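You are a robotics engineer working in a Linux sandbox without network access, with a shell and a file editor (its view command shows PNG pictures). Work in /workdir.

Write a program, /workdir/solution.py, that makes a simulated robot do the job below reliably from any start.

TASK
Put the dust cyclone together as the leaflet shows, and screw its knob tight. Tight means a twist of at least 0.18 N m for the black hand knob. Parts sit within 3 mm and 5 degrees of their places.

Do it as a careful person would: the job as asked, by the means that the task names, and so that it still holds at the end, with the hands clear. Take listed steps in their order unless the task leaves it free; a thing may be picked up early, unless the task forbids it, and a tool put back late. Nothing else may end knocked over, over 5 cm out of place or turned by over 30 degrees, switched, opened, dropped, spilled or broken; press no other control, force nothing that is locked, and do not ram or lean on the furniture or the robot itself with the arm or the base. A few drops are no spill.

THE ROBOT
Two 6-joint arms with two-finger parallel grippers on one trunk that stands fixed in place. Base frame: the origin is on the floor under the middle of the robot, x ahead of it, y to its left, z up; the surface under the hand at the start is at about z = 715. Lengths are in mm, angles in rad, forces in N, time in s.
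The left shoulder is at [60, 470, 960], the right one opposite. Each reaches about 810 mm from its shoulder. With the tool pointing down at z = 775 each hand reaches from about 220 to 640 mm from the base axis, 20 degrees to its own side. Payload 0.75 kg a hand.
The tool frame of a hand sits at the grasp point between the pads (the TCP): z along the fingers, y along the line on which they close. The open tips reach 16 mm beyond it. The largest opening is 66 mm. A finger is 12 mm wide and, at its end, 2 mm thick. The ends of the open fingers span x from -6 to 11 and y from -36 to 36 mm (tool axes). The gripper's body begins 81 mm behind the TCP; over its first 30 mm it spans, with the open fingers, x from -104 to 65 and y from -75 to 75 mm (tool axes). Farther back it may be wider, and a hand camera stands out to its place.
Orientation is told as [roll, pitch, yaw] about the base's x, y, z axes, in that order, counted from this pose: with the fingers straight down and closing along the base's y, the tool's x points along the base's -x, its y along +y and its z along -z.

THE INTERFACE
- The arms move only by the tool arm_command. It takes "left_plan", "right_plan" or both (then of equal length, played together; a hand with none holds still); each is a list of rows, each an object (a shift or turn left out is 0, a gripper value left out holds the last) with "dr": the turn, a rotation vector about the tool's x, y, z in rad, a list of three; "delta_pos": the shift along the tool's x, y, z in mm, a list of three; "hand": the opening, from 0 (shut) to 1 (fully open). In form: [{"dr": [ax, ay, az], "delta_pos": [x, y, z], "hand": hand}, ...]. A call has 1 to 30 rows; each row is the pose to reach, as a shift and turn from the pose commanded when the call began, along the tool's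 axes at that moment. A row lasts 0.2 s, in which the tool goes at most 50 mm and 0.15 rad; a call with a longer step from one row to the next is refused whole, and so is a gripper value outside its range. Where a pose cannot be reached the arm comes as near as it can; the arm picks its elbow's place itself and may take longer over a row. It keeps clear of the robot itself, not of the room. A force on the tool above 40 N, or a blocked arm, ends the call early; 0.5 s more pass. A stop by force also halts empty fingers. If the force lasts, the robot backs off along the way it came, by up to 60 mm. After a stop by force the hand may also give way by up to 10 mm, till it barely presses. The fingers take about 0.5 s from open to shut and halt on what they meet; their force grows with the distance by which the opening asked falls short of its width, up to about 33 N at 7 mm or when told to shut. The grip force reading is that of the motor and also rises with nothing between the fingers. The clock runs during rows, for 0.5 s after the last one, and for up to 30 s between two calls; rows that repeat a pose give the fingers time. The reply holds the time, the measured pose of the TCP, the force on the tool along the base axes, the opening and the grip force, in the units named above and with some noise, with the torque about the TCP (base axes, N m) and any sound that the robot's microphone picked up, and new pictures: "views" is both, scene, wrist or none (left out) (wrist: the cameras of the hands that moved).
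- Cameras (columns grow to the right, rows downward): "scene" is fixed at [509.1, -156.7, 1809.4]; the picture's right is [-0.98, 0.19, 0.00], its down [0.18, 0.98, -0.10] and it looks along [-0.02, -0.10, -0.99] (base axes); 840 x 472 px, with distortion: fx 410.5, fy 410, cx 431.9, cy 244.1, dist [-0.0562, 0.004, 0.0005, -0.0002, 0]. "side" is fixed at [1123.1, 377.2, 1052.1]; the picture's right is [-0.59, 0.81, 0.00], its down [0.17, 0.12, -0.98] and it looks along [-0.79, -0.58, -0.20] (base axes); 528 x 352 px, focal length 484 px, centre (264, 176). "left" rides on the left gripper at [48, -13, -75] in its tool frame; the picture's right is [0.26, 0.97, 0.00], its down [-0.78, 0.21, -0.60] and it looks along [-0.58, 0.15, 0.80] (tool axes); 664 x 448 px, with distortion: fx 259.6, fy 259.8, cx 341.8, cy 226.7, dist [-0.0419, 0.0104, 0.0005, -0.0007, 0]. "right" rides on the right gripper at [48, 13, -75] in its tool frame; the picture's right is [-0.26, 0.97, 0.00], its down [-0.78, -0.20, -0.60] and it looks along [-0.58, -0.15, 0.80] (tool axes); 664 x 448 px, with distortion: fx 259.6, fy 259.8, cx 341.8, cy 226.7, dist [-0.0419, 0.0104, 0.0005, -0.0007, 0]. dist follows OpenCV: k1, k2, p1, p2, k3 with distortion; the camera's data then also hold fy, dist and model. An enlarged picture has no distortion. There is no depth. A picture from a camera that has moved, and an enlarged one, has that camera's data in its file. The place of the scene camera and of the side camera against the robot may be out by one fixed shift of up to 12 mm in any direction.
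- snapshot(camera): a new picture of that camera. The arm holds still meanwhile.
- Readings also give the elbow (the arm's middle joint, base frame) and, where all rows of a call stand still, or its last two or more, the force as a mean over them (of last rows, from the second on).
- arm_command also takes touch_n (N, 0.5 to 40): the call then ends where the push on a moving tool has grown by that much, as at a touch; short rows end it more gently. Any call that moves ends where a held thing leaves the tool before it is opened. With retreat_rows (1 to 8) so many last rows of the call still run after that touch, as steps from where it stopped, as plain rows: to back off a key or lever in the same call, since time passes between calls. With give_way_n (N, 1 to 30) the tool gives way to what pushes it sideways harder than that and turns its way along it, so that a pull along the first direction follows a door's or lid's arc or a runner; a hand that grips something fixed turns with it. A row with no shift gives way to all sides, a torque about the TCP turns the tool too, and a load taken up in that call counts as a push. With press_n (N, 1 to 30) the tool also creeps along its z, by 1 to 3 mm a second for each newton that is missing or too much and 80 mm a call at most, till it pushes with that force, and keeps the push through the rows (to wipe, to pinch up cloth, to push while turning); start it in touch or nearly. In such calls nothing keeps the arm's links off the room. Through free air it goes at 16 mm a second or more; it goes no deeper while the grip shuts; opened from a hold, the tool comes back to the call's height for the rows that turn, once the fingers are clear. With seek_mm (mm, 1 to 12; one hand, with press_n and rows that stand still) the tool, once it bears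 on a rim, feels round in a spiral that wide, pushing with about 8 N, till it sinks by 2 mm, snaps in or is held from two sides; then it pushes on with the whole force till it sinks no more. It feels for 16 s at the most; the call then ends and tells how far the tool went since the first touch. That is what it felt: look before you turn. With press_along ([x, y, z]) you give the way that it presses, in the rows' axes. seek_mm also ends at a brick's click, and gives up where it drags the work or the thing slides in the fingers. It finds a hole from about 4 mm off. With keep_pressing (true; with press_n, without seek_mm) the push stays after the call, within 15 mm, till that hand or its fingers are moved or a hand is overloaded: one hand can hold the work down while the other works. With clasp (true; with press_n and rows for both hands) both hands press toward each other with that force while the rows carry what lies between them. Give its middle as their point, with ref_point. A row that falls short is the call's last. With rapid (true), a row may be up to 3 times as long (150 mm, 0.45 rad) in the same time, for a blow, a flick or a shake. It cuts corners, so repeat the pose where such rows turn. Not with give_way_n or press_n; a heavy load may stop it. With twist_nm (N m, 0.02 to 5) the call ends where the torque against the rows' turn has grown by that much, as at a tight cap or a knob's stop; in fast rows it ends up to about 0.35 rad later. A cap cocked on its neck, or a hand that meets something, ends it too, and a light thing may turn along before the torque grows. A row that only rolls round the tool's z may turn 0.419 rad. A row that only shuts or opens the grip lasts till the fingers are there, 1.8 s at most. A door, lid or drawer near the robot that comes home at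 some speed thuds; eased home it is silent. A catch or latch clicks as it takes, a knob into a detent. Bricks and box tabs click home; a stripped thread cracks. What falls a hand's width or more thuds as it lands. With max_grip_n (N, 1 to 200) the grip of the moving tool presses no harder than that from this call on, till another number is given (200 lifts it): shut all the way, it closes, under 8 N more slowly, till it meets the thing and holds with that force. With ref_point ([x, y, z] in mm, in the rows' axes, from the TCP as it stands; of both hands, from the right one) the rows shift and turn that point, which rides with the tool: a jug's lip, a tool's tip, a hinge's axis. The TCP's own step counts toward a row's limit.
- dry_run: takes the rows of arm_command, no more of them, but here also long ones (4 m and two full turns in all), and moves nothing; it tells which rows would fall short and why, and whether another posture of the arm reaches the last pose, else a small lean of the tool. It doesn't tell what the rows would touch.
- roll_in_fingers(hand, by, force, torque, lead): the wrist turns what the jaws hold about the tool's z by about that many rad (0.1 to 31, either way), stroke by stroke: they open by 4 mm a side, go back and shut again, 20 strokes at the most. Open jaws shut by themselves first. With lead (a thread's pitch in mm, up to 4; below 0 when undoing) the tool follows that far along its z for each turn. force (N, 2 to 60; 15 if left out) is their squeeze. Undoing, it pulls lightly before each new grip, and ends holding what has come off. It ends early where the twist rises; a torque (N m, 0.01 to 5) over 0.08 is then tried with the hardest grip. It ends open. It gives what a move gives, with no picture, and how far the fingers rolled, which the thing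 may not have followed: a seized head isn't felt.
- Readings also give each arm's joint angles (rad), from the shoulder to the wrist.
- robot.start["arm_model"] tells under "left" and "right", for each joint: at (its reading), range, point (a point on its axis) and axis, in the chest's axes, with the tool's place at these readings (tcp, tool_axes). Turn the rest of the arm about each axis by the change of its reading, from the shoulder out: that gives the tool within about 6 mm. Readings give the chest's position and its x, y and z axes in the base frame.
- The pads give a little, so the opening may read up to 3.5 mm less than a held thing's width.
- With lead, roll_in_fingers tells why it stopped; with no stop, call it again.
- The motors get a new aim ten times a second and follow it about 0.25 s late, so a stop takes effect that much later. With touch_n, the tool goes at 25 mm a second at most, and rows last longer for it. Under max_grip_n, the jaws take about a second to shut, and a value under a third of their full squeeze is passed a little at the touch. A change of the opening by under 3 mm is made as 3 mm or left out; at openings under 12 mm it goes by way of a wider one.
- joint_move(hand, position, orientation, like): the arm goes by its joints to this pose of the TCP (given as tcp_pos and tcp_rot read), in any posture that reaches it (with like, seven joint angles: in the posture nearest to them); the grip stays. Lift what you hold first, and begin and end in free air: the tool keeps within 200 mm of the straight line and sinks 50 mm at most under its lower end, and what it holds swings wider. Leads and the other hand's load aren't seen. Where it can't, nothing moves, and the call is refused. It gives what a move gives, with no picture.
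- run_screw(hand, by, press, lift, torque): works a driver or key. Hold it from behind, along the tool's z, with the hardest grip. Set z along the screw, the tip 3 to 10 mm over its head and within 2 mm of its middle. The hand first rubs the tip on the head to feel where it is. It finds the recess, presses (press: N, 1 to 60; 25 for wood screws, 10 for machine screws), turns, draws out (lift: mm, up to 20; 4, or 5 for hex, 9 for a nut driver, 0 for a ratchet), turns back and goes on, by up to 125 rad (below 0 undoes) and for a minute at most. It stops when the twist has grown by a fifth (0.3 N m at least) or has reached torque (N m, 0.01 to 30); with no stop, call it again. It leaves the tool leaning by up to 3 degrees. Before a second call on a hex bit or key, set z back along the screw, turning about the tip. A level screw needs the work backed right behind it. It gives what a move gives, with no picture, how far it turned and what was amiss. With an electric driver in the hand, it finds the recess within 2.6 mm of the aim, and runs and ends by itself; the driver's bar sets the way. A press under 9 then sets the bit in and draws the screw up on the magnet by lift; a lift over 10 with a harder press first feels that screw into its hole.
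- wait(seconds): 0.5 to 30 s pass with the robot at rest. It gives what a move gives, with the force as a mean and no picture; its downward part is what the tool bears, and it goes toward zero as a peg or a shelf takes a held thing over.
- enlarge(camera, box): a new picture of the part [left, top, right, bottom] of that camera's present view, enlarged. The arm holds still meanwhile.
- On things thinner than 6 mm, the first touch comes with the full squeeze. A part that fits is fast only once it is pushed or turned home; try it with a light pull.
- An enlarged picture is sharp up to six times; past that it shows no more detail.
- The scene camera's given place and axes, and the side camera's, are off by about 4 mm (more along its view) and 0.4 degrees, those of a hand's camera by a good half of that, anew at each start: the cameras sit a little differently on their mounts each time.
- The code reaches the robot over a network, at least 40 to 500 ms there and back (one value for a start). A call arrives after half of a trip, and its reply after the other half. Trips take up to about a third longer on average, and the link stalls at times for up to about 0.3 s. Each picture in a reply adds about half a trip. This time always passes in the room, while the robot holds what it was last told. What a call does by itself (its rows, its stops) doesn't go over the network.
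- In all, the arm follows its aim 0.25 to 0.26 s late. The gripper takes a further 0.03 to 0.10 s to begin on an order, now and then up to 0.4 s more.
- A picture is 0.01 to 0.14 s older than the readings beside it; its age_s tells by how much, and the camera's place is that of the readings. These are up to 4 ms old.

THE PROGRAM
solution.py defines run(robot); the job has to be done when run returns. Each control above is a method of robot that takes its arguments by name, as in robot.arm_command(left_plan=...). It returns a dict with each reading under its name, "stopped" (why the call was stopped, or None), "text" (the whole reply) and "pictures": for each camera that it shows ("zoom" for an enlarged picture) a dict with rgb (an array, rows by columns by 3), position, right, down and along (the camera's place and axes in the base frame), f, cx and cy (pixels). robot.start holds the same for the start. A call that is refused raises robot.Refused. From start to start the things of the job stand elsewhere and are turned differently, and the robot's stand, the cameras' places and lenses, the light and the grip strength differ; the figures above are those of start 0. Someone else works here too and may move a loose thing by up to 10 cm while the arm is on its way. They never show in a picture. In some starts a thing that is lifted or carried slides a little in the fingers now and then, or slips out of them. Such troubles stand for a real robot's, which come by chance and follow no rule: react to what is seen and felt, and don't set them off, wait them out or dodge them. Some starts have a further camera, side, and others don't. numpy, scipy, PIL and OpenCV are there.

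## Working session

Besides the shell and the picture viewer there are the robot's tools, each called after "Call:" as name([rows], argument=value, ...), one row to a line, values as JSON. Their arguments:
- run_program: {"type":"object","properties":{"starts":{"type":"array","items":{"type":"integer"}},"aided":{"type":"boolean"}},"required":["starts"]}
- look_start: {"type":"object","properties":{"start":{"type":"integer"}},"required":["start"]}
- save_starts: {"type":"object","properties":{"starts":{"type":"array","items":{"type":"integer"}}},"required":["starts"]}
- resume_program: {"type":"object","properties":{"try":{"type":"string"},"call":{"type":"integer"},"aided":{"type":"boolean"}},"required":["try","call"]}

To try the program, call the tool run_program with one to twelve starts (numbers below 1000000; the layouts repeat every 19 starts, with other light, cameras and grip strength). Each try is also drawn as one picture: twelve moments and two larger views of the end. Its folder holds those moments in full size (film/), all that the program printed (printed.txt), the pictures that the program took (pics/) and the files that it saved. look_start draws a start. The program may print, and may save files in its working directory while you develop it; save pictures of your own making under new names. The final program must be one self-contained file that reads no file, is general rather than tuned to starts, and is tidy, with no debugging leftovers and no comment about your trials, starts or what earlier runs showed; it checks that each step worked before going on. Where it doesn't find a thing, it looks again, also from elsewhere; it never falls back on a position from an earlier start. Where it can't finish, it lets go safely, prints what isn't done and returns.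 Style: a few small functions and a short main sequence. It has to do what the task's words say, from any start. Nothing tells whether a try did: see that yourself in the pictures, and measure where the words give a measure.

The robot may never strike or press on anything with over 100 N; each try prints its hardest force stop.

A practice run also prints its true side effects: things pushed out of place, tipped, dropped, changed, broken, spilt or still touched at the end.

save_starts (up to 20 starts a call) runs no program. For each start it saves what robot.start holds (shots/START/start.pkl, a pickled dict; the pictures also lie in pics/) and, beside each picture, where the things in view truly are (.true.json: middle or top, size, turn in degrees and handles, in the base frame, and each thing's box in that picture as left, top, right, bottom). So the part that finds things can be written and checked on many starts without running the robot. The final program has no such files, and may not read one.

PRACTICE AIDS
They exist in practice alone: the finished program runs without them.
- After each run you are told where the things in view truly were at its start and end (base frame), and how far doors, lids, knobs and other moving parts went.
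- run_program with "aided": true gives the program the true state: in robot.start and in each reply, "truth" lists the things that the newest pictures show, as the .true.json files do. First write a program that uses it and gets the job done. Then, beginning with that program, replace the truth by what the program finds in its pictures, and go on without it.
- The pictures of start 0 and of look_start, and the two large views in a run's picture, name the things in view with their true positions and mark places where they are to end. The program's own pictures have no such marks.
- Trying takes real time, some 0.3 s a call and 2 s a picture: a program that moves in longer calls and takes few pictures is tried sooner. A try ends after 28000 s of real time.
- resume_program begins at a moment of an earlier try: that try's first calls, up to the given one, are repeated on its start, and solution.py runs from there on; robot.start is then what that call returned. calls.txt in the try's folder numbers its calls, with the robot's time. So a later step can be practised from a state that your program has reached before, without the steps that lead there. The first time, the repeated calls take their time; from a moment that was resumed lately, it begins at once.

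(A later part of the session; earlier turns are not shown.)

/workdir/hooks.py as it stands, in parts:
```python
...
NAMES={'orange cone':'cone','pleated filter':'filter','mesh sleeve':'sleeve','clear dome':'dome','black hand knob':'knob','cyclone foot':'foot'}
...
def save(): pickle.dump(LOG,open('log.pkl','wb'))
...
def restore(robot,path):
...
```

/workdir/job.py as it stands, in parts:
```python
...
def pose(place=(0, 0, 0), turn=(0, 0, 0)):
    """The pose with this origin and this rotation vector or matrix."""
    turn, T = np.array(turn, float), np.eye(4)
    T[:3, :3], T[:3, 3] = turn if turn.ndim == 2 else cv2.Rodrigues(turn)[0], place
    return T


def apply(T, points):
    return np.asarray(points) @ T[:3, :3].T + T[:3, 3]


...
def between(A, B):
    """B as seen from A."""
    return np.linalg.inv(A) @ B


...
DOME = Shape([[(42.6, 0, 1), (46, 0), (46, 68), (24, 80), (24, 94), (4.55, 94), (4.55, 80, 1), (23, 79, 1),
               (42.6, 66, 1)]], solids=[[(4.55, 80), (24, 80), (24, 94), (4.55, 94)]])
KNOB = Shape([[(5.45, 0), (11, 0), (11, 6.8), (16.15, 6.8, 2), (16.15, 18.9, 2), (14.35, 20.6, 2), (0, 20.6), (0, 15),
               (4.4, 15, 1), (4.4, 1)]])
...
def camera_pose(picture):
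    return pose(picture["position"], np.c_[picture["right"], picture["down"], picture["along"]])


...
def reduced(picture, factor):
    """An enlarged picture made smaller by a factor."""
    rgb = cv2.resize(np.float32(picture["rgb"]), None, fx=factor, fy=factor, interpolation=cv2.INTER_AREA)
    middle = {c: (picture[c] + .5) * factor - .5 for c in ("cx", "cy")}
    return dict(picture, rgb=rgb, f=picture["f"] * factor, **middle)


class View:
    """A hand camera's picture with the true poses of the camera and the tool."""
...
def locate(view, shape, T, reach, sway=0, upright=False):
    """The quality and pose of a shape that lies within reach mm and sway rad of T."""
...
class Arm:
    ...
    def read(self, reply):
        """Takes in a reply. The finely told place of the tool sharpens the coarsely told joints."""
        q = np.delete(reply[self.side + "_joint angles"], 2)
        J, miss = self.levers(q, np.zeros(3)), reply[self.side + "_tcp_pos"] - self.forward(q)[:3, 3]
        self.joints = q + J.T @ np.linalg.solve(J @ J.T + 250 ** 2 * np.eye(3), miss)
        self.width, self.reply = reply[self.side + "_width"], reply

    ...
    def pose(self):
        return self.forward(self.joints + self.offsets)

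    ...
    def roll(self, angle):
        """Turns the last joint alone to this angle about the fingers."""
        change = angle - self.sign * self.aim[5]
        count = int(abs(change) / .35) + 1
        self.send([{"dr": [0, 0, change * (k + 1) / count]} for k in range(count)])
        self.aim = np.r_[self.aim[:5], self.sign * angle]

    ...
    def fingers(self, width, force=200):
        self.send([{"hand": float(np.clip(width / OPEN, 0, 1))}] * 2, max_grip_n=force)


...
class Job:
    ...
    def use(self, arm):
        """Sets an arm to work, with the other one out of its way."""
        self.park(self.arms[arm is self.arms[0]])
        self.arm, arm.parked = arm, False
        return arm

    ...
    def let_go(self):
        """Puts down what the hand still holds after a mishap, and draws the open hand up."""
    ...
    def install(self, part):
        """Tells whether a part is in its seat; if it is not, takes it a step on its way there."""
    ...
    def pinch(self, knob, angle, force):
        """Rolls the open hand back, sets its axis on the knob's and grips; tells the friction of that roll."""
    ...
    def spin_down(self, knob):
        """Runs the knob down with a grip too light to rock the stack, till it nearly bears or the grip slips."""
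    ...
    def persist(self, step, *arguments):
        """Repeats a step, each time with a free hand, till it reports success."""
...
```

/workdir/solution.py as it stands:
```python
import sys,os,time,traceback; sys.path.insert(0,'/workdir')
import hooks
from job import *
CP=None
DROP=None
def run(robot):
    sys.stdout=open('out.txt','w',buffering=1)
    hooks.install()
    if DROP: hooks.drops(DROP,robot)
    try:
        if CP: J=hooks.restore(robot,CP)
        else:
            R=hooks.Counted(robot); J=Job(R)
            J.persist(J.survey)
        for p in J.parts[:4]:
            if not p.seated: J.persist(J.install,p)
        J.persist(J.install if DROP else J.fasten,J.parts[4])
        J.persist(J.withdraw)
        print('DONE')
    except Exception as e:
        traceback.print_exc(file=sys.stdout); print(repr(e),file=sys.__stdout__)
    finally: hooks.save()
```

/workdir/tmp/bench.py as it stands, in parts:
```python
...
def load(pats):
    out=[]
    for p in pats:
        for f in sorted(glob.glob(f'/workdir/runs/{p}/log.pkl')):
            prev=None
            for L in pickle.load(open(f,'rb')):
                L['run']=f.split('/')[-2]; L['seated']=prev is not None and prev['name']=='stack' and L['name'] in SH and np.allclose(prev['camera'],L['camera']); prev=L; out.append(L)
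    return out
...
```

Call:
run_program(starts=[408,137], aided=true)

```text
start 408: the program ran to its end; ended at 985 s after 592 calls; force stops 0; side effects: none; picture: runs/043_start408/film.png
truly, at the start (base frame, mm): orange cone middle [493.0, 276.0, 737.0], turned 127.0 degrees; pleated filter middle [409.0, 101.0, 753.0], turned -160.0 degrees; mesh sleeve middle [369.0, -189.0, 753.0], turned -115.0 degrees; clear dome middle [490.0, -147.0, 774.0], turned 12.0 degrees; black hand knob middle [536.0, 223.0, 737.0], turned 8.0 degrees; cyclone foot middle [454.0, -20.0, 797.0], turned -90.0 degrees; grey job board middle [435.0, -20.0, 729.0], turned -90.0 degrees; black hand vacuum plug middle [645.0, -50.0, 734.0], turned -25.0 degrees
truly, at the end (base frame, mm): orange cone middle [465.0, -25.0, 755.0], turned 69.0 degrees; pleated filter middle [465.0, -25.0, 803.0], turned 124.0 degrees; mesh sleeve middle [464.0, -24.0, 803.0], turned -40.0 degrees; clear dome middle [466.0, -25.0, 808.0], turned 57.0 degrees; black hand knob middle [465.0, -25.0, 866.0], turned -86.0 degrees; cyclone leaflet middle [436.0, -537.0, 848.0], turned -93.0 degrees; hand vacuum cord middle [626.0, -325.0, 721.0]
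truly, parts that move: hand vacuum switch turns from -11 (shut) to 11 (open) degrees: -11 at the start, -11 to -11 on the way, -11 at the end

start 137: the program ran to its end; ended at 674 s after 485 calls; force stops 0; side effects: none; picture: runs/043_start137/film.png
truly, at the start (base frame, mm): orange cone middle [320.0, 13.0, 749.0], turned 103.0 degrees; pleated filter middle [477.0, 121.0, 753.0], turned -40.0 degrees; mesh sleeve middle [333.0, -217.0, 753.0], turned 71.0 degrees; clear dome middle [368.0, -337.0, 774.0], turned -174.0 degrees; black hand knob middle [437.0, 24.0, 737.0], turned -105.0 degrees; hand vacuum cord middle [576.0, -425.0, 721.0]; cyclone leaflet middle [396.0, -638.0, 848.0], turned -91.0 degrees; silver hand vacuum middle [684.0, -443.0, 797.0], turned 85.0 degrees; cyclone foot middle [404.0, -120.0, 797.0], turned -90.0 degrees; hand vacuum switch middle [761.0, -450.0, 864.0], turned to -11.0 degrees (shut -11.0, open 11.0); dust cup release button middle [762.0, -424.0, 826.0], slid to -0.0 (shut 0.0, open 3.0); grey job board middle [385.0, -120.0, 729.0], turned -90.0 degrees; black hand vacuum plug middle [595.0, -150.0, 734.0], turned -25.0 degrees; yellow desk fan middle [748.0, -652.0, 862.0], turned 89.0 degrees; fan rotor middle [764.0, -652.0, 870.0], turned to -0.0 degrees (shut 0.0, open 360.0)
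truly, at the end (base frame, mm): orange cone middle [423.0, -125.0, 755.0], turned 77.0 degrees; pleated filter middle [423.0, -125.0, 803.0], turned -158.0 degrees; mesh sleeve middle [424.0, -126.0, 803.0], turned 70.0 degrees; clear dome middle [423.0, -125.0, 808.0], turned -115.0 degrees; black hand knob middle [423.0, -125.0, 865.0], turned -133.0 degrees; cyclone leaflet middle [396.0, -638.0, 848.0], turned -91.0 degrees; hand vacuum cord middle [576.0, -425.0, 721.0]; cyclone foot middle [403.0, -123.0, 797.0], turned -95.0 degrees; hand vacuum switch middle [761.0, -450.0, 864.0], turned to -11.0 degrees (shut -11.0, open 11.0); grey job board middle [385.0, -120.0, 729.0], turned -90.0 degrees; silver hand vacuum middle [684.0, -443.0, 797.0], turned 85.0 degrees
truly, parts that move: hand vacuum switch turns from -11 (shut) to 11 (open) degrees: -11 at the start, -11 to -11 on the way, -11 at the end; dust cup release button slides from 0 (shut) to 3 (open) mm: -0 at the start, -0 to -0 on the way, -0 at the end; fan rotor turns from 0 (shut) to 360 (open) degrees: -0 at the start, -0 to -0 on the way, -0 at the end
```

```bash
cd /workdir; cat > tmp/tw.py <<'EOF'
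import sys,re
for f in sys.argv[1:]:
    print('==',f); cur=[]
    for l in open(f):
        if l.startswith('  twist'): cur.append(l.split()); continue
        if cur: print('   ',' '.join(c[2].replace('0.','.') for c in cur),'| w',cur[0][3],cur[-1][3]); cur=[]
        if l.startswith(('stroke','knob at','Trying','slipped')): print(l.rstrip()[:130])
        if 'recog knob' in l and 'true' in l and '-v' in f: print(l[l.index('true'):].rstrip())
EOF
python3 tmp/tw.py runs/043_start408/out.txt; grep "fingers (0, 200" runs/043_start408/out.txt | head -3; echo; grep -E "^dome|Trying|fingers|dome q" runs/043_start137/out.txt | cut -c1-170 | sed -n '/^dome/,$p' | head -40
```

```text
== runs/043_start408/out.txt
knob at [  0.1  -0.  134.2] 0.0
stroke 2.6 [ -1.1  -2.3 133.8] 0.5 lean 7.5 in tool [-2.8  1.9 19.8] 0.09
stroke 2.6 [ -0.4  -7.5 133.1] 0.4 lean 6.3 in tool [-0.7  1.7 19.3] 0.1
stroke 2.6 [  2.3  -6.7 132.1] 0.6 lean 6.8 in tool [-3.8  2.4 25.4] 0.08
stroke 2.6 [  3.6  -7.1 131.6] 0.1 lean 5.7 in tool [ 0.7  0.9 18.1] 0.09
stroke 2.6 [  0.9  -6.6 130. ] 0.4 lean 6.1 in tool [-2.8  0.3 18.3] 0.1
stroke 2.6 [  1.   -6.7 129. ] 0.5 lean 6.0 in tool [-1.2  0.7 19.6] 0.08
stroke 0.72 [  1.8  -5.1 128.5] 1.1 lean 6.0 in tool [ 0.9  0.4 20.7] 0.11
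stroke 0.71 [  0.7  -4.9 127.9] 0.8 lean 6.1 in tool [ 1.2  1.4 19. ] 0.06
stroke 0.4 [  1.   -4.7 127.8] 0.6 lean 5.8 in tool [ 0.7  1.1 17.7] 0.08
    .1 .1 .12 .14 .16 .13 .19 .14 .15 .1 .21 .12 .14 .12 .16 .17 .18 .13 .12 .17 .18 | w 33.1 33.0
stroke 0.4 [  1.3  -4.1 127.6] 0.6 lean 6.7 in tool [ 2.3 -0.  18.6] 0.08
    .13 .12 .12 .13 .08 .12 .15 .13 .14 .1 .1 .07 .08 .1 .13 .1 .08 .11 .11 .11 .18 | w 32.8 32.2
stroke 0.4 [ -8.   -4.6 127.2] 0.8 lean 5.5 in tool [ 2.3 -0.1 20.7] 0.09
    .1 .12 .15 .14 .15 .14 .14 .15 .14 .14 .16 .12 .12 .12 .11 .16 .16 .08 .11 .17 .18 | w 33.1 33.1
stroke 0.4 [ -8.2  -4.1 127.2] 0.7 lean 5.4 in tool [ 0.5  1.3 19.5] 0.05
    .1 .14 .12 .14 .15 .15 .13 .15 .11 .15 .15 .08 .16 .15 .15 .15 .13 .17 .1 .16 .23 | w 32.5 32.2
stroke 0.4 [ -7.9  -3.1 127.1] 0.7 lean 5.3 in tool [ 0.1 -0.3 18.6] 0.11
    .16 .14 .16 .15 .11 .12 .15 .11 .19 .16 .16 .15 .18 .13 .18 .16 .13 .12 .11 .16 .13 | w 33.0 33.0
stroke 0.4 [ -7.7  -3.1 127. ] 0.6 lean 5.7 in tool [ 1.8  0.5 17.3] 0.11
    .12 .13 .14 .09 .14 .14 .11 .08 .14 .19 .19 .21 .17 .2 .2 .2 .25 .25 .26 .32 .33 | w 32.8 32.1
stroke 0.4 [ -6.2  -6.3 126.8] 0.9 lean 4.9 in tool [ 0.6  0.4 18.1] 0.09
    .34 .32 .28 .26 .19 .09 .19 .35 .39 | w 33.1 32.1
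knob at [ -0.3   0.4 127.2] 0.0
  fingers (0, 200) 33.1 20.2 t 762.1
  fingers (0, 200) 32.8 20.1 t 796.2
  fingers (0, 200) 33.1 19.8 t 830.6

dome right [ 0.2 10.2 10. ]
  [61] recog dome q=0.72 at [ 371.  -335.4  724.6] tilt [ 0. -0.] moved [-0.2  1.4 -1.7] in tool [-12.3  -0.7 159.7] 0.1s ('true', [368.0, -337.0, 774.0], 0)
  [62] recog dome q=0.70 at [ 370.9 -335.3  724.8] tilt [ 0. -0.] moved [-0.1  0.1  0.2] in tool [-12.3   1.4 124. ] 0.1s ('true', [368.0, -337.0, 774.0], 0)
  fingers (0,) 46.1 33.1 t 365.0
  [63] locate dome q=0.63 at [ 370.7 -333.9  765.7] tilt [ 0.6 -0.3] moved [-0.4  0.3  0.2] in tool [-13.9   0.6  96.8] 0.1s ('true', [368.0, -336.0, 815.0], 1)
  [64] locate dome q=0.64 at [ 430.6 -116.1  888. ] tilt [-1.3  1. ] moved [ 1.6 -0.8 -2.9] in tool [-13.   -0.4  99.9] 0.1s ('true', [428.0, -118.0, 937.0], 2)
  [65] locate dome q=0.62 at [ 429.7 -113.5  787.6] tilt [-0.9 -0.4] moved [-0.1 -0.1  0.1] in tool [-13.   -0.3  99.8] 0.1s ('true', [428.0, -117.0, 837.0], 1)
  [67] locate dome q=0.62 at [ 425.1 -117.7  779.7] tilt [-0.1  0.2] moved [0.1 0.1 0. ] in tool [-13.   -0.4  99.8] 0.1s ('true', [425.0, -121.0, 828.0], 0)
  [68] locate dome q=0.64 at [ 425.2 -116.3  759.2] tilt [ 0.  -0.4] moved [-0.7  0.3 -0.5] in tool [-19.9  -1.5 149.9] 0.1s ('true', [425.0, -120.0, 808.0], 0)
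  fingers (0,) 32.5 33.8 t 426.7
  fingers (0, 4) 33.6 4.2 t 459.3
  fingers (0, 4) 33.6 3.7 t 470.7
  fingers (0, 4) 33.6 3.3 t 481.5
  fingers (0, 4) 32.8 5.8 t 492.2
  fingers (0, 4) 33.3 4.3 t 505.8
  fingers (0, 4) 33.6 4.1 t 517.2
  fingers (0, 4) 33.1 3.5 t 527.9
  fingers (0, 200) 32.5 32.8 t 535.8
  fingers (0, 200) 32.2 32.4 t 558.0
  fingers (0, 200) 32.8 32.8 t 581.9
  fingers (0, 200) 31.9 33.7 t 603.6
  fingers (0, 200) 32.8 32.6 t 626.6
  fingers (0, 200) 32.5 32.5 t 648.9
```

```bash
cd /workdir; python3 - <<'EOF'
import glob,re,numpy as np
rows={}
for f in sorted(glob.glob('runs/0[34]*_start*/out.txt')):
    t=open(f).read()
    F=[float(x) for x in re.findall(r'fingers \(0, 200\) [\d.]+ ([\d.]+)',t)]
    if not F: continue
    strokes=[];cur=[]
    for l in t.splitlines():
        if l.startswith('  twist'): cur.append(float(l.split()[2]))
        elif cur: strokes.append(cur);cur=[]
    pk=[max(np.convolve(s,[.5,.5],'valid')) if len(s)>1 else s[0] for s in strokes]
    rows[f[5:-8]]=(np.mean(F),pk)
for k,(F,pk) in sorted(rows.items(),key=lambda r:r[1][0]):
    if F<27 or len(pk)>7: print(k,round(F,1),np.round(pk,2))
print(np.sort([round(F) for F,_ in rows.values()]))
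EOF
```

```text
043_start408 19.9 [0.18 0.14 0.18 0.2  0.18 0.32 0.37]
039_start116 20.9 [0.16 0.16 0.4 ]
032_start63 22.7 [0.42]
034_start80 22.8 [0.18 0.16 0.38]
034_start81 22.8 [0.12 0.15 0.37]
039_start111 23.1 [0.14 0.12 0.14 0.33 0.38]
037_start98 24.4 [0.36]
032_start70 24.7 [0.4]
034_start78 24.8 [0.18 0.17 0.18 0.37]
034_start79 26.0 [0.33]
037_start96 28.1 [0.13 0.16 0.14 0.14 0.15 0.15 0.15 0.14 0.16 0.14 0.16 0.38]
034_start88 32.9 [0.15 0.14 0.15 0.16 0.15 0.16 0.16 0.38]
032_start66 33.0 [0.16 0.16 0.18 0.22 0.16 0.16 0.18 0.2  0.32 0.39]
[20 21 23 23 23 23 24 25 25 26 27 27 27 28 28 28 29 30 30 31 31 32 32 33
 33 33 33 33 33 33 33 33 33 33 33 33 33 33 33 33 33 33 33 33 33 33 33 33
 33 33]
```

```bash
cd /workdir; ls -d runs/038*; cat $(ls -d runs/038* | head -1)/solution.py; grep CHECKPOINT runs/043_start408/out.txt | tail -4
```

```text
runs/038_start3
runs/038_start4
runs/038_start6
runs/038_start9
import sys,os,time,traceback; sys.path.insert(0,'/workdir')
import hooks
from job import *
def yaws(J):
    out={}
    for cam in (J.arm.side,):
        for t in J.robot.snapshot(camera=cam)['truth']:
            if t['name'] in hooks.NAMES: out[hooks.NAMES[t['name']]]=t
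    return ' '.join(f"{k} {out[k]['yaw']:.0f}/{out[k]['tilt']}" for k in ('knob','dome','foot') if k in out)
def tighten(self,knob):
    arm,wanted,twists=self.arm,self.pinch(knob,.4,200)+TWIST,[0]
    print('  Y start',yaws(self))
    for angle in np.arange(-.36,.45,.04):
        arm.roll(angle); twists.append(arm.twist)
        print('  Y',round(angle,2),round(arm.twist,2),yaws(self) if arm.twist>.16 else '')
        if np.mean(twists[-2:])>wanted: break
    arm.fingers(knob.width+13)
    print('  Y open',yaws(self))
    return np.mean(twists[-2:])>wanted
def run(robot):
    sys.stdout=open('out.txt','w',buffering=1)
    hooks.install(); Job.tighten=tighten
    try:
        R=hooks.Counted(robot); J=Job(R); J.persist(J.survey)
        for p in J.parts[:4]: J.persist(J.install,p)
        J.persist(J.fasten,J.parts[4])
        knob=J.parts[4]; arm=J.arm
        print('UNDO'); arm.fingers(knob.width+13); J.pinch(knob,-.3,200); print('  Y start',yaws(J))
        for angle in np.arange(.28,-.6,-.03):
            arm.roll(angle); print('  Y',round(angle,2),round(arm.twist,2),yaws(J))
        arm.fingers(knob.width+13)
        J.persist(J.withdraw)
        print('DONE')
    except Exception as e:
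        traceback.print_exc(file=sys.stdout); print(repr(e),file=sys.__stdout__)
    finally: hooks.save()
CHECKPOINT  call 276 t 525.0
CHECKPOINT  call 313 t 593.5
CHECKPOINT  call 587 t 972.0
CHECKPOINT  call 588 t 975.2
```

```bash
cd /workdir; cat > solution.py <<'EOF'
import sys,os,time,traceback; sys.path.insert(0,'/workdir')
import hooks
from job import *
def yaws(J):
    out={}
    for cam in (J.arm.side,):
        for t in J.robot.snapshot(camera=cam)['truth']:
            if t['name'] in hooks.NAMES: out[hooks.NAMES[t['name']]]=t
    return ' '.join(f"{k} {out[k]['yaw']:.0f}/{out[k]['tilt']}" for k in ('knob','dome','foot') if k in out)
def run(robot):
    sys.stdout=open('out.txt','w',buffering=1)
    hooks.install(False)
    try:
        J=hooks.restore(robot,'043_start408/cp_313.pkl'); knob=J.parts[4]
        J.let_go(); assert J.install(knob)
        J.use(min(J.arms,key=lambda a: np.linalg.norm(a.shoulder-J.middle))).fingers(knob.width+13)
        J.spin_down(knob); arm=J.arm; high=0
        for k in range(20):
            fr=J.pinch(knob,.4,200); y0=yaws(J); tw=[]; ws=[]
            for angle in np.arange(-.36,.45,.04):
                arm.roll(angle); tw.append(arm.twist); ws.append(arm.width)
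            arm.fingers(knob.width+13)
            pk=np.convolve(tw,[.5,.5],'valid').max()-fr
            print('Y',k,'fr',round(fr,2),'peak',round(pk,2),'|',y0,'->',yaws(J),'|',' '.join(f'{t:.2f}'[1:] for t in tw))
            high+=pk>.17
            if high>=8: break
        print('Y UNDO'); J.pinch(knob,-.3,200); print('Y start',yaws(J))
        for angle in np.arange(.28,-.6,-.04):
            arm.roll(angle); print('Y',round(angle,2),round(arm.twist,2),yaws(J))
        arm.fingers(knob.width+13)
        J.persist(J.withdraw)
        print('DONE')
    except Exception as e:
        traceback.print_exc(file=sys.stdout); print(repr(e),file=sys.__stdout__)
    finally: hooks.save()
EOF
```

```text
(no output)
```

Call:
resume_program(try="043_start408", call=313, aided=true)

```text
start 408: the program ran to its end; ended at 1020 s after 318 calls; force stops 0; side effects: cy knob is still touched; picture: runs/044_start408/film.png
truly, at the start (base frame, mm): orange cone middle [493.0, 276.0, 737.0], turned 127.0 degrees; pleated filter middle [409.0, 101.0, 753.0], turned -160.0 degrees; mesh sleeve middle [369.0, -189.0, 753.0], turned -115.0 degrees; clear dome middle [490.0, -147.0, 774.0], turned 12.0 degrees; black hand knob middle [536.0, 223.0, 737.0], turned 8.0 degrees; cyclone foot middle [454.0, -20.0, 797.0], turned -90.0 degrees; grey job board middle [435.0, -20.0, 729.0], turned -90.0 degrees; black hand vacuum plug middle [645.0, -50.0, 734.0], turned -25.0 degrees
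truly, at the end (base frame, mm): orange cone middle [474.0, -15.0, 759.0], turned 80.0 degrees; pleated filter middle [478.0, -13.0, 806.0], turned 134.0 degrees; mesh sleeve middle [479.0, -13.0, 806.0], turned -29.0 degrees; clear dome middle [477.0, -13.0, 811.0], turned 65.0 degrees; black hand knob middle [483.0, -10.0, 869.0], turned -90.0 degrees; cyclone foot middle [458.0, -15.0, 802.0], turned -86.0 degrees; grey job board middle [435.0, -19.0, 729.0], turned -90.0 degrees; black hand vacuum plug middle [645.0, -50.0, 734.0], turned -25.0 degrees; grit crumb middle [726.0, 61.0, 718.0], turned -130.0 degrees; grit crumb middle [727.0, 75.0, 718.0], turned 71.0 degrees; hand vacuum cord middle [626.0, -325.0, 721.0]; steel parts dish middle [750.0, 225.0, 723.0], turned 94.0 degrees; silver hand vacuum middle [734.0, -343.0, 797.0], turned 85.0 degrees
truly, parts that move: hand vacuum switch turns from -11 (shut) to 11 (open) degrees: -11 at the start, -11 to -11 on the way, -11 at the end
Trouble('the right arm was stopped in row 1 (right hand): the held thing left the tool')
```

```bash
cd /workdir; grep -E "^Y|^stroke 0.4" runs/044_start408/out.txt | cut -c1-190
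```

```text
stroke 0.4 [ -0.4  -5.2 127.9] 0.7 lean 5.4 in tool [ 0.7 -0.4 18.1] 0.08
Y 0 fr 0.08 peak 0.09 | knob 166/0 dome 56/0 foot -94/0 -> knob 125/0 dome 56/0 foot -94/0 | .10 .12 .18 .13 .11 .13 .10 .14 .13 .12 .10 .14 .14 .17 .16 .19 .14 .17 .13 .14 .18
stroke 0.4 [ -1.   -4.9 128. ] 0.7 lean 5.5 in tool [ 0.5  0.1 18.8] 0.11
Y 1 fr 0.11 peak 0.06 | knob 124/0 dome 56/0 foot -94/0 -> knob 77/0 dome 57/0 foot -93/0 | .08 .15 .13 .13 .14 .13 .13 .16 .13 .12 .15 .10 .13 .14 .14 .14 .16 .19 .16 .16 .15
stroke 0.4 [ -1.9  -3.1 127.7] 0.7 lean 6.5 in tool [ 2.7  0.3 20.1] 0.12
Y 2 fr 0.12 peak 0.06 | knob 77/0 dome 57/0 foot -93/0 -> knob 35/0 dome 57/0 foot -94/0 | .16 .13 .11 .16 .14 .13 .12 .11 .12 .16 .18 .15 .18 .17 .16 .13 .16 .14 .18 .13 .11
stroke 0.4 [ -6.   -6.4 127.5] 0.7 lean 5.0 in tool [ 2.5 -0.3 21.2] 0.09
Y 3 fr 0.09 peak 0.07 | knob 35/0 dome 57/0 foot -94/0 -> knob -12/0 dome 57/0 foot -94/0 | .12 .13 .11 .11 .13 .14 .16 .15 .17 .14 .12 .13 .12 .12 .15 .15 .17 .13 .14 .13 .15
stroke 0.4 [ -5.7  -6.1 127.3] 0.6 lean 5.2 in tool [ 2.6  1.3 17.1] 0.13
Y 4 fr 0.13 peak 0.04 | knob -12/0 dome 57/0 foot -94/0 -> knob -54/0 dome 58/0 foot -93/0 | .12 .17 .19 .12 .12 .15 .11 .12 .11 .13 .16 .15 .11 .15 .12 .16 .09 .14 .15 .14 .16
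stroke 0.4 [ -6.5  -5.8 127.2] 0.6 lean 5.2 in tool [ 3.1 -0.4 18.5] 0.05
Y 5 fr 0.08 peak 0.25 | knob -54/1 dome 57/1 foot -93/1 -> knob -83/0 dome 55/0 foot -95/0 | .12 .15 .14 .10 .18 .18 .24 .20 .22 .28 .26 .30 .32 .34 .29 .21 .27 .19 .13 .20 .37
stroke 0.4 [ -5.5  -7.2 127.3] 0.8 lean 4.9 in tool [ 2.  -0.6 21.8] 0.11
Y 6 fr 0.11 peak 0.36 | knob -83/1 dome 56/1 foot -95/1 -> knob -94/0 dome 55/0 foot -95/0 | .21 .26 .26 .28 .23 .15 .20 .37 .45 .44 .40 .50 .44 .49 .37 .43 .42 .36 .33 .32 .34
stroke 0.4 [ -4.8  -6.8 127.5] 0.8 lean 5.1 in tool [ 2.2  1.3 20.1] 0.09
Y 7 fr 0.09 peak 0.43 | knob -94/0 dome 55/0 foot -95/0 -> knob -98/1 dome 54/1 foot -96/1 | .56 .48 .44 .38 .38 .34 .35 .29 .31 .27 .25 .13 .38 .47 .53 .47 .49 .34 .42 .31 .35
stroke 0.4 [ -3.9  -6.8 127.6] 1.3 lean 4.9 in tool [ 1.5 -0.4 22.2] 0.08
```

```bash
cd /workdir; cat > tmp/kh.py <<'EOF'
import sys,glob,json; sys.path.insert(0,'/workdir')
import numpy as np, cv2
from job import *
np.set_printoptions(suppress=True,precision=1)
d=sys.argv[1]; fs=sorted(glob.glob(d+'/pics/*_zoom.png'),key=lambda f:int(f.split('/')[-1].split('_')[0]))
print(json.load(open(fs[-1][:-4]+'.json')))
T=None
for f in fs[-int(sys.argv[2]):][::-1]:
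    j=json.load(open(f[:-4]+'.json')); j['rgb']=cv2.imread(f)[...,::-1]
    C=camera_pose(j)
    p=reduced(j,min(1,4*110/j['f']))
    v=View(p,C,C)
    if T is None:
        ray=C[:3,:3]@np.array([(j['rgb'].shape[1]/2-j['cx'])/j['f'],(j['rgb'].shape[0]/2-j['cy'])/j['f'],1])
        best=max((locate(v,KNOB,pose(C[:3,3]+ray*s-10*Z),12,.1) for s in (100,115,130,145)),key=lambda r:r[0])
    else: best=locate(v,KNOB,T,14)
    if best[0]>.55: T=best[1]
    print(f.split('/')[-1],round(best[0],2),best[1][:3,3],round(np.degrees(np.arctan2(best[1][1,0],best[1][0,0]))%40),'cam z',round(C[2,3]))
EOF
python3 tmp/kh.py runs/042_start408 62 | awk 'NR==1{print;next}{a[NR]=$0}END{for(i=NR;i>1;i--)print a[i]}' | cut -c1-300
```

```text
{'position': [414.4, -49.6, 980.9], 'right': [-0.5756, 0.8141, 0.0772], 'down': [0.5737, 0.3347, 0.7476], 'along': [0.5829, 0.4745, -0.6596], 'f': 703.5, 'cx': 360.2, 'cy': 489.4, 'age_s': 0.031}
394_zoom.png 0.69 [474.3 -15.8 863.4] 27 cam z 961
401_zoom.png 0.67 [474.2 -15.9 862.3] 17 cam z 958
404_zoom.png 0.7 [474.4 -15.5 862.6] 17 cam z 964
409_zoom.png 0.72 [474.  -19.7 861.5] 1 cam z 968
413_zoom.png 0.69 [473.7 -20.7 860.9] 1 cam z 961
418_zoom.png 0.67 [469.6 -19.9 860.7] 21 cam z 944
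423_zoom.png 0.68 [469.7 -19.9 860.8] 21 cam z 946
425_zoom.png 0.7 [469.9 -19.7 860.8] 21 cam z 949
450_zoom.png 0.75 [468.5 -16.5 863.5] 12 cam z 956
455_zoom.png 0.69 [468.7 -16.5 863.3] 12 cam z 953
480_zoom.png 0.69 [460.2 -15.5 860.5] 10 cam z 948
484_zoom.png 0.72 [460.2 -15.4 860.3] 10 cam z 950
510_zoom.png 0.74 [463.8  -7.2 861.3] 5 cam z 957
514_zoom.png 0.72 [463.8  -7.5 861.3] 5 cam z 945
517_zoom.png 0.7 [463.9  -7.6 861. ] 5 cam z 948
543_zoom.png 0.72 [463.2  -8.2 860.5] 2 cam z 948
569_zoom.png 0.7 [462.4  -8.8 860.4] 31 cam z 946
572_zoom.png 0.73 [462.1  -8.4 860.3] 31 cam z 949
597_zoom.png 0.7 [465.3  -7.9 861.4] 23 cam z 954
601_zoom.png 0.66 [465.4  -8.  861.2] 23 cam z 948
627_zoom.png 0.71 [462.3  -8.7 860. ] 18 cam z 944
631_zoom.png 0.7 [462.4  -8.6 860.1] 18 cam z 951
635_zoom.png 0.72 [462.4  -8.4 860. ] 18 cam z 949
661_zoom.png 0.72 [462.8  -8.9 859.8] 11 cam z 946
665_zoom.png 0.71 [463.   -8.6 859.9] 11 cam z 952
669_zoom.png 0.74 [462.8  -8.5 859.7] 11 cam z 956
698_zoom.png 0.74 [466.6  -5.1 861.2] 5 cam z 949
700_zoom.png 0.73 [466.7  -5.  861.1] 5 cam z 948
725_zoom.png 0.72 [467.9  -3.1 861.5] 36 cam z 946
729_zoom.png 0.72 [468.3  -2.9 861.2] 36 cam z 948
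755_zoom.png 0.71 [467.6  -4.3 860.7] 37 cam z 947
780_zoom.png 0.72 [466.9  -5.9 860. ] 27 cam z 945
784_zoom.png 0.69 [467.   -5.9 860.2] 27 cam z 943
789_zoom.png 0.73 [467.   -5.9 859.8] 27 cam z 951
817_zoom.png 0.67 [463.9  -7.5 859.6] 25 cam z 952
820_zoom.png 0.71 [463.4  -7.6 859.3] 25 cam z 946
850_zoom.png 0.73 [463.8  -4.5 859.6] 16 cam z 982
851_zoom.png 0.78 [463.8  -4.6 859.7] 16 cam z 982
853_zoom.png 0.75 [468.9  -7.1 859.7] 16 cam z 1000
856_zoom.png 0.7 [468.2  -8.1 859.2] 16 cam z 960
861_zoom.png 0.64 [464.1 -11.  857.3] 18 cam z 946
865_zoom.png 0.67 [464.2 -10.9 857.3] 18 cam z 950
870_zoom.png 0.67 [462.2 -10.7 857. ] 2 cam z 940
874_zoom.png 0.69 [461.8 -10.7 856.9] 2 cam z 940
878_zoom.png 0.7 [462.  -10.7 856.9] 2 cam z 943
907_zoom.png 0.71 [461.1 -11.8 857. ] 38 cam z 944
911_zoom.png 0.72 [460.9 -11.2 857. ] 38 cam z 945
936_zoom.png 0.7 [459.9 -12.4 856.4] 29 cam z 946
962_zoom.png 0.71 [459.8 -12.6 856.3] 22 cam z 946
964_zoom.png 0.7 [459.8 -12.8 856.4] 22 cam z 945
989_zoom.png 0.7 [459.9 -12.3 856.2] 17 cam z 940
993_zoom.png 0.73 [459.7 -12.4 856.3] 18 cam z 944
1019_zoom.png 0.69 [461.7  -7.6 856.5] 9 cam z 948
1023_zoom.png 0.66 [461.5  -7.9 856.4] 9 cam z 941
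1027_zoom.png 0.69 [461.7  -7.8 856.6] 9 cam z 948
1055_zoom.png 0.66 [462.8  -7.6 856.3] 8 cam z 946
1058_zoom.png 0.7 [462.9  -7.4 856.5] 8 cam z 945
1084_zoom.png 0.68 [463.6  -7.5 856. ] 40 cam z 945
1088_zoom.png 0.68 [463.7  -7.6 856.1] 40 cam z 943
1113_zoom.png 0.69 [464.6  -6.8 857. ] 37 cam z 943
1140_zoom.png 0.73 [460.6 -11.2 855.9] 12 cam z 981
1141_zoom.png 0.75 [460.6 -11.1 855.9] 12 cam z 981
```

```bash
cd /workdir; python3 - <<'EOF'
import glob,re,numpy as np
n=0;fin=[]
for f in sorted(glob.glob('runs/0[34]*_start*/out.txt')):
    L=[l for l in open(f) if l.startswith(('stroke','slipped','knob at','Trying'))]
    if not any(l.startswith('stroke') for l in L): continue
    n+=1
    for i,l in enumerate(L):
        if l.startswith('slipped') or (l.startswith('Trying') and L[i-1].startswith('stroke')):
            print(f[5:-8],'|',L[i-1][:34],'|',l.strip()[-50:],'| hard strokes after',sum(x.startswith('stroke 0.4 ') for x in L[i:]))
    k=[l for l in L if l.startswith('knob at')]
    fin.append((float(re.findall(r'[\d.]+',k[-1].split(']')[0])[-1]),sum(x.startswith('stroke 0.4 ') for x in L)))
print(n,np.sort([a for a,b in fin]),np.sort([b for a,b in fin]))
EOF
```

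```text
031_start47 | stroke [  3.7  -7.4 127.8] 0.4 lea |  tool; the commanded pose is now the measured one. | hard strokes after 0
031_start47 | stroke [  0.3  -2.  127. ] 0.3 lea |  tool; the commanded pose is now the measured one. | hard strokes after 0
031_start47 | stroke [  1.   -1.9 126.8] 0.5 lea |  tool; the commanded pose is now the measured one. | hard strokes after 0
031_start47 | stroke [  1.3  -1.6 126.9] 0.6 lea |  tool; the commanded pose is now the measured one. | hard strokes after 0
031_start47 | stroke [  0.9  -1.7 127.3] 0.7 lea |  tool; the commanded pose is now the measured one. | hard strokes after 0
031_start47 | stroke [  1.4  -1.7 126.7] 0.3 lea |  tool; the commanded pose is now the measured one. | hard strokes after 0
031_start47 | stroke [  1.   -1.6 127.1] 0.6 lea |  tool; the commanded pose is now the measured one. | hard strokes after 0
031_start47 | stroke [  1.2  -1.6 126.9] 0.7 lea |  tool; the commanded pose is now the measured one. | hard strokes after 0
031_start47 | stroke [  1.4  -1.8 126.9] 0.6 lea |  tool; the commanded pose is now the measured one. | hard strokes after 0
031_start47 | stroke [  1.2  -1.7 126.9] 0.6 lea |  tool; the commanded pose is now the measured one. | hard strokes after 0
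031_start54 | stroke [ -1.1  -8.5 127.4] 0.5 lea |  tool; the commanded pose is now the measured one. | hard strokes after 0
031_start54 | stroke [ -0.3  -1.8 127.1] 0.4 lea |  tool; the commanded pose is now the measured one. | hard strokes after 0
031_start54 | stroke [  0.4  -1.4 127.9] 7.1 lea |  tool; the commanded pose is now the measured one. | hard strokes after 0
031_start54 | stroke [  0.2  -1.3 127.1] 0.4 lea |  tool; the commanded pose is now the measured one. | hard strokes after 0
031_start54 | stroke [ -0.3  -1.7 126.7] 0.7 lea |  tool; the commanded pose is now the measured one. | hard strokes after 0
031_start54 | stroke [  0.4  -1.9 127.2] 0.7 lea |  tool; the commanded pose is now the measured one. | hard strokes after 0
031_start54 | stroke [  0.3  -1.4 127.1] 0.8 lea |  tool; the commanded pose is now the measured one. | hard strokes after 0
031_start54 | stroke [  0.5  -1.5 126.8] 0.8 lea |  tool; the commanded pose is now the measured one. | hard strokes after 0
031_start54 | stroke [  0.9  -1.5 126.7] 0.9 lea |  tool; the commanded pose is now the measured one. | hard strokes after 0
031_start54 | stroke [  0.2  -1.6 126.9] 0.8 lea |  tool; the commanded pose is now the measured one. | hard strokes after 0
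031_start54 | stroke [  3.4   2.2 126.7] 4.8 lea |  tool; the commanded pose is now the measured one. | hard strokes after 0Traceback (most recent call last):
  File "<stdin>", line 11, in <module>
IndexError: list index out of range
```

```bash
cd /workdir; python3 - <<'EOF'
from PIL import Image, ImageDraw
import glob
def sheet(items,W,H,cols):
    s=Image.new('RGB',(cols*W,-(-len(items)//cols)*H))
    for k,p in enumerate(items):
        im=Image.open(p).convert('RGB'); im.thumbnail((W,H))
        ImageDraw.Draw(im).text((4,4),p.split('_start')[1].replace('/pics/',' '),fill=(255,255,0))
        s.paste(im,(k%cols*W,k//cols*H))
    s.save('tmp/a.png')
def pics(d): return sorted(glob.glob(d+'/pics/*.png'),key=lambda f:int(f.split('/')[-1].split('_')[0]))
def calls(d): return [int(l.split()[0]) for l in open(d+'/calls.txt') if l[0].isdigit() and l.split()[3] in('enlarge','snapshot')]
items=[]
for s,(a,b) in ((137,(186,284)),(136,(238,262))):
    d=f'runs/042_start{s}'; P=pics(d); C=calls(d); P=P[-len(C):]
    items+=[p for p,c in zip(P,C) if a<=c<=b]
print(len(items)); sheet(items,265,200,6)
EOF
```

```text
32
```

View /workdir/tmp/a.png

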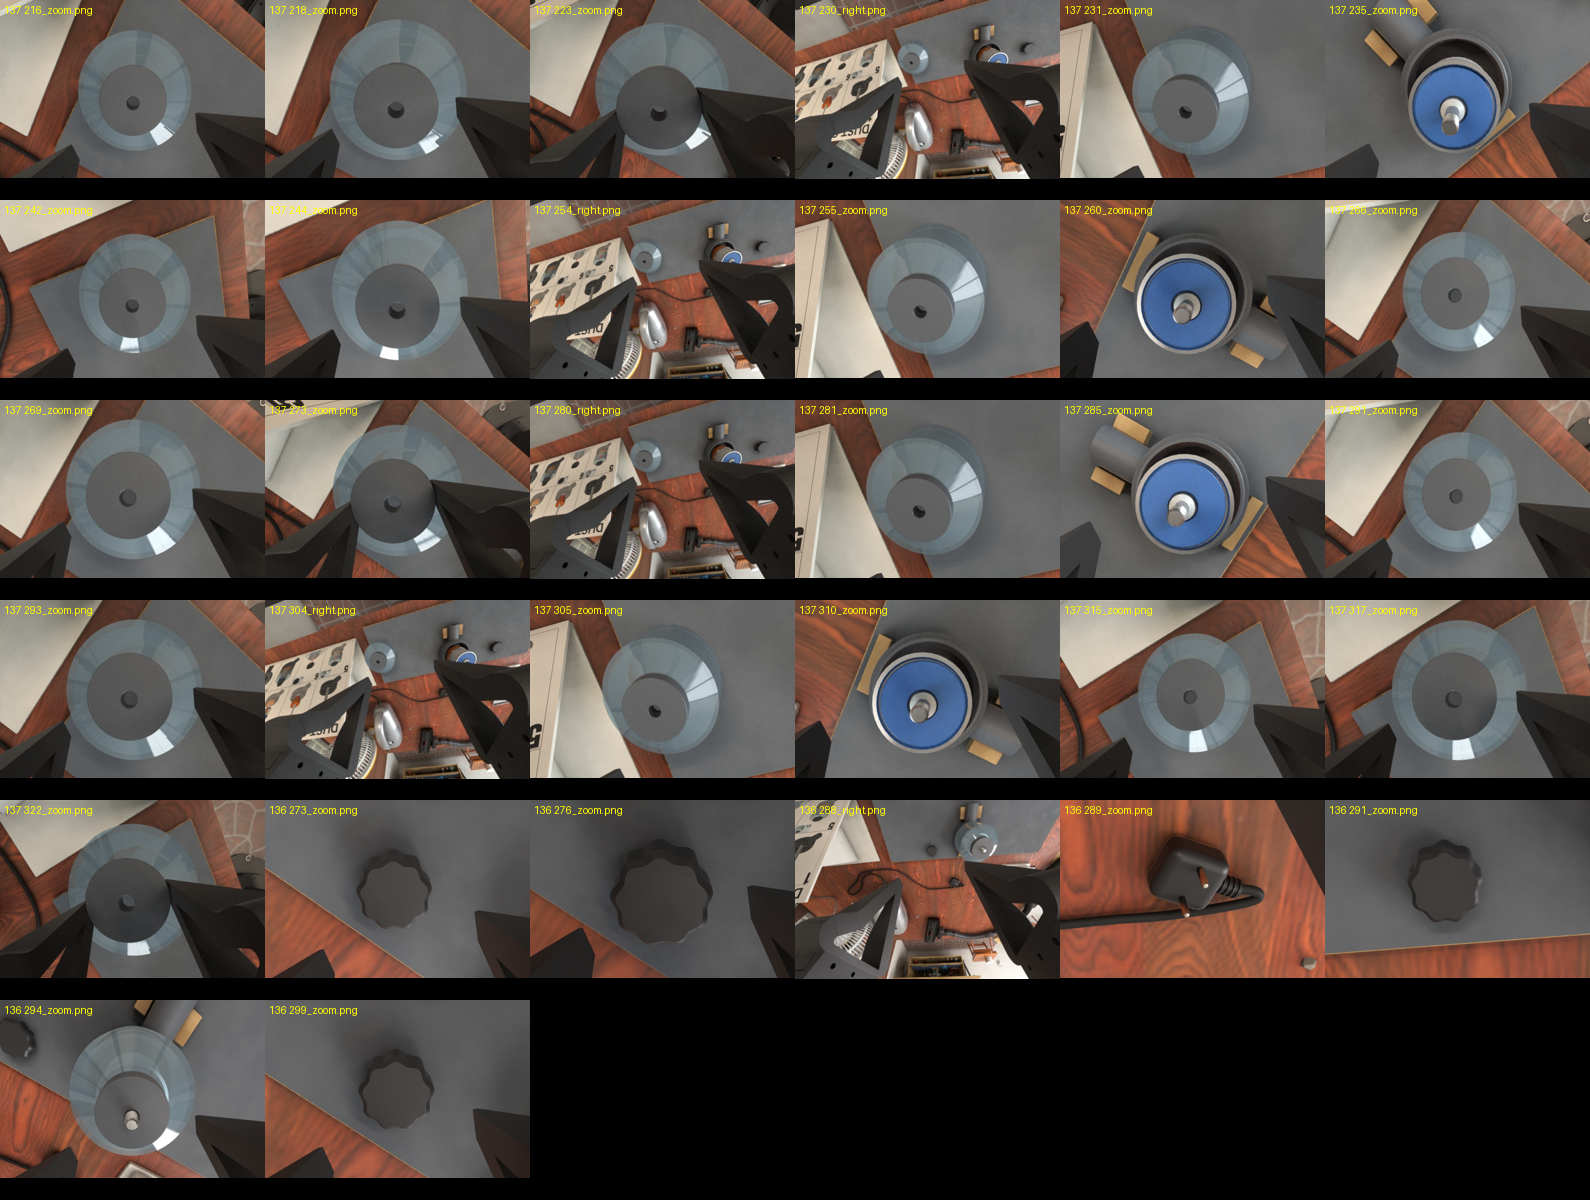

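```bash
cd /workdir; cat > tmp/ih.py <<'EOF'
import sys,glob,json,pickle; sys.path.insert(0,'/workdir')
import numpy as np, cv2, hooks
from job import *
LOG=pickle.load(open('runs/043_start137/log.pkl','rb'))
L=[l for l in LOG if l['n']==63 and l['name']=='dome'][0]
mount=between(L['tool'],L['camera']); held=between(L['tool'],L['T'])
print('replay',held[:3,3],np.degrees(held[:2,2]),'cap top in tool',apply(held,94*Z))
def pics(d): return sorted(glob.glob(d+'/pics/*_zoom.png'),key=lambda f:int(f.split('/')[-1].split('_')[0]))
for f in pics('runs/042_start137'):
    n=int(f.split('/')[-1].split('_')[0])
    if n in (218,223,244,269,273,293,317,322) or 322<n<345:
        j=json.load(open(f[:-4]+'.json')); j['rgb']=cv2.imread(f)[...,::-1]
        v=View(reduced(j,min(1,4*150/j['f'])),mount,np.eye(4),46 if n in(223,273) or n>=322 else 64)
        q,T=max((locate(v,DOME,pose(dz*Z)@held,14,.2) for dz in (0,26)),key=lambda r:r[0])
        print(n,round(q,2),T[:3,3],np.degrees(T[:2,2]),'cap top in tool',apply(T,94*Z))
EOF
python3 tmp/ih.py; python3 - <<'EOF'
import glob,re,numpy as np
n=0;fin=[]
for f in sorted(glob.glob('/workdir/runs/03[4-9]*_start*/out.txt')+glob.glob('/workdir/runs/04*_start*/out.txt')):
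    L=[l for l in open(f) if l.startswith(('stroke','slipped','knob at','Trying'))]
    if not any(l.startswith('stroke') for l in L): continue
    n+=1
    for i,l in enumerate(L):
        if l.startswith('slipped') or (l.startswith('Trying') and L[i-1].startswith('stroke')):
            print(f[14:-8],'|',L[i-1][:34],'|',l.strip()[-50:],'| hard strokes after',sum(x.startswith('stroke 0.4 ') for x in L[i:]))
    k=[l for l in L if l.startswith('knob at')]
    fin.append((float(re.findall(r'[\d.]+',k[-1].split(']')[0])[-1]),sum(x.startswith('stroke 0.4 ') for x in L)))
print(n,np.sort([a for a,b in fin]),np.sort([b for a,b in fin]))
EOF
```

```text
replay [-13.9   0.6  96.8] [10.  -0.4] cap top in tool [ 2.5 -0.   4.3]
218 0.68 [-13.4   1.2 123.9] [9.8 0.1] cap top in tool [ 2.6  1.3 31.3]
223 0.64 [-14.    0.2  97.1] [10.4 -0.2] cap top in tool [ 3.1 -0.1  4.6]
244 0.67 [-13.    0.7 123.1] [9.7 0. ] cap top in tool [ 2.9  0.7 30.4]
269 0.72 [-27.9   0.7 120.4] [19.9  0. ] cap top in tool [ 4.8  0.7 32.3]
273 0.72 [-28.3  -0.5  92.9] [19.7  0.3] cap top in tool [ 4.1 -0.   4.6]
293 0.7 [-28.2   1.2 120.2] [19.4 -0.1] cap top in tool [ 3.6  1.  31.8]
317 0.7 [-26.5   2.2 120. ] [19.5 -0.3] cap top in tool [ 5.5  1.7 31.6]
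322 0.66 [-28.3   0.5  93. ] [19.8 -0.4] cap top in tool [ 4.2 -0.2  4.9]
327 0.4 [-23.5  -0.4 102.6] [12.8 -0.2] cap top in tool [-2.5 -0.7 11. ]
333 0.7 [-29.4  -0.6  97.2] [18.7  0.3] cap top in tool [ 1.3 -0.1  8.3]
339 0.4 [-26.   -0.1  93.1] [22.4  3.6] cap top in tool [10.9  5.8  6.8]
343 0.22 [ -8.9  -7.1 132.9] [16.4  4. ] cap top in tool [18.  -0.5 43. ]
034_start77 | stroke 1.15 [  5.7  -7.  128.3] 0. | slipped | hard strokes after 1
037_start96 | stroke 2.6 [ -0.3  -3.6 129.8] 0.6 | slipped | hard strokes after 12
038_start3 | stroke -0.3 [  0.1   0.5 127.2] 0. | Trying again: the cone is no longer where it was. | hard strokes after 5
038_start4 | stroke -0.3 [ -0.2   1.  127.1] 0. | rying again: the sleeve is no longer where it was. | hard strokes after 3
42 [126.3 126.3 126.6 126.6 126.8 126.8 126.8 126.8 126.8 126.8 126.8 126.9
 126.9 126.9 126.9 127.  127.  127.  127.  127.  127.  127.  127.1 127.1
 127.1 127.1 127.1 127.1 127.1 127.1 127.2 127.2 127.2 127.2 127.2 127.3
 127.3 127.3 127.4 127.4 127.8 134.3] [ 1  1  1  1  2  3  3  3  3  3  3  3  3  3  4  4  4  4  5  5  5  5  5  5
  5  5  5  5  5  5  6  6  6  6  6  7  7  7  8  8  9 12]
```

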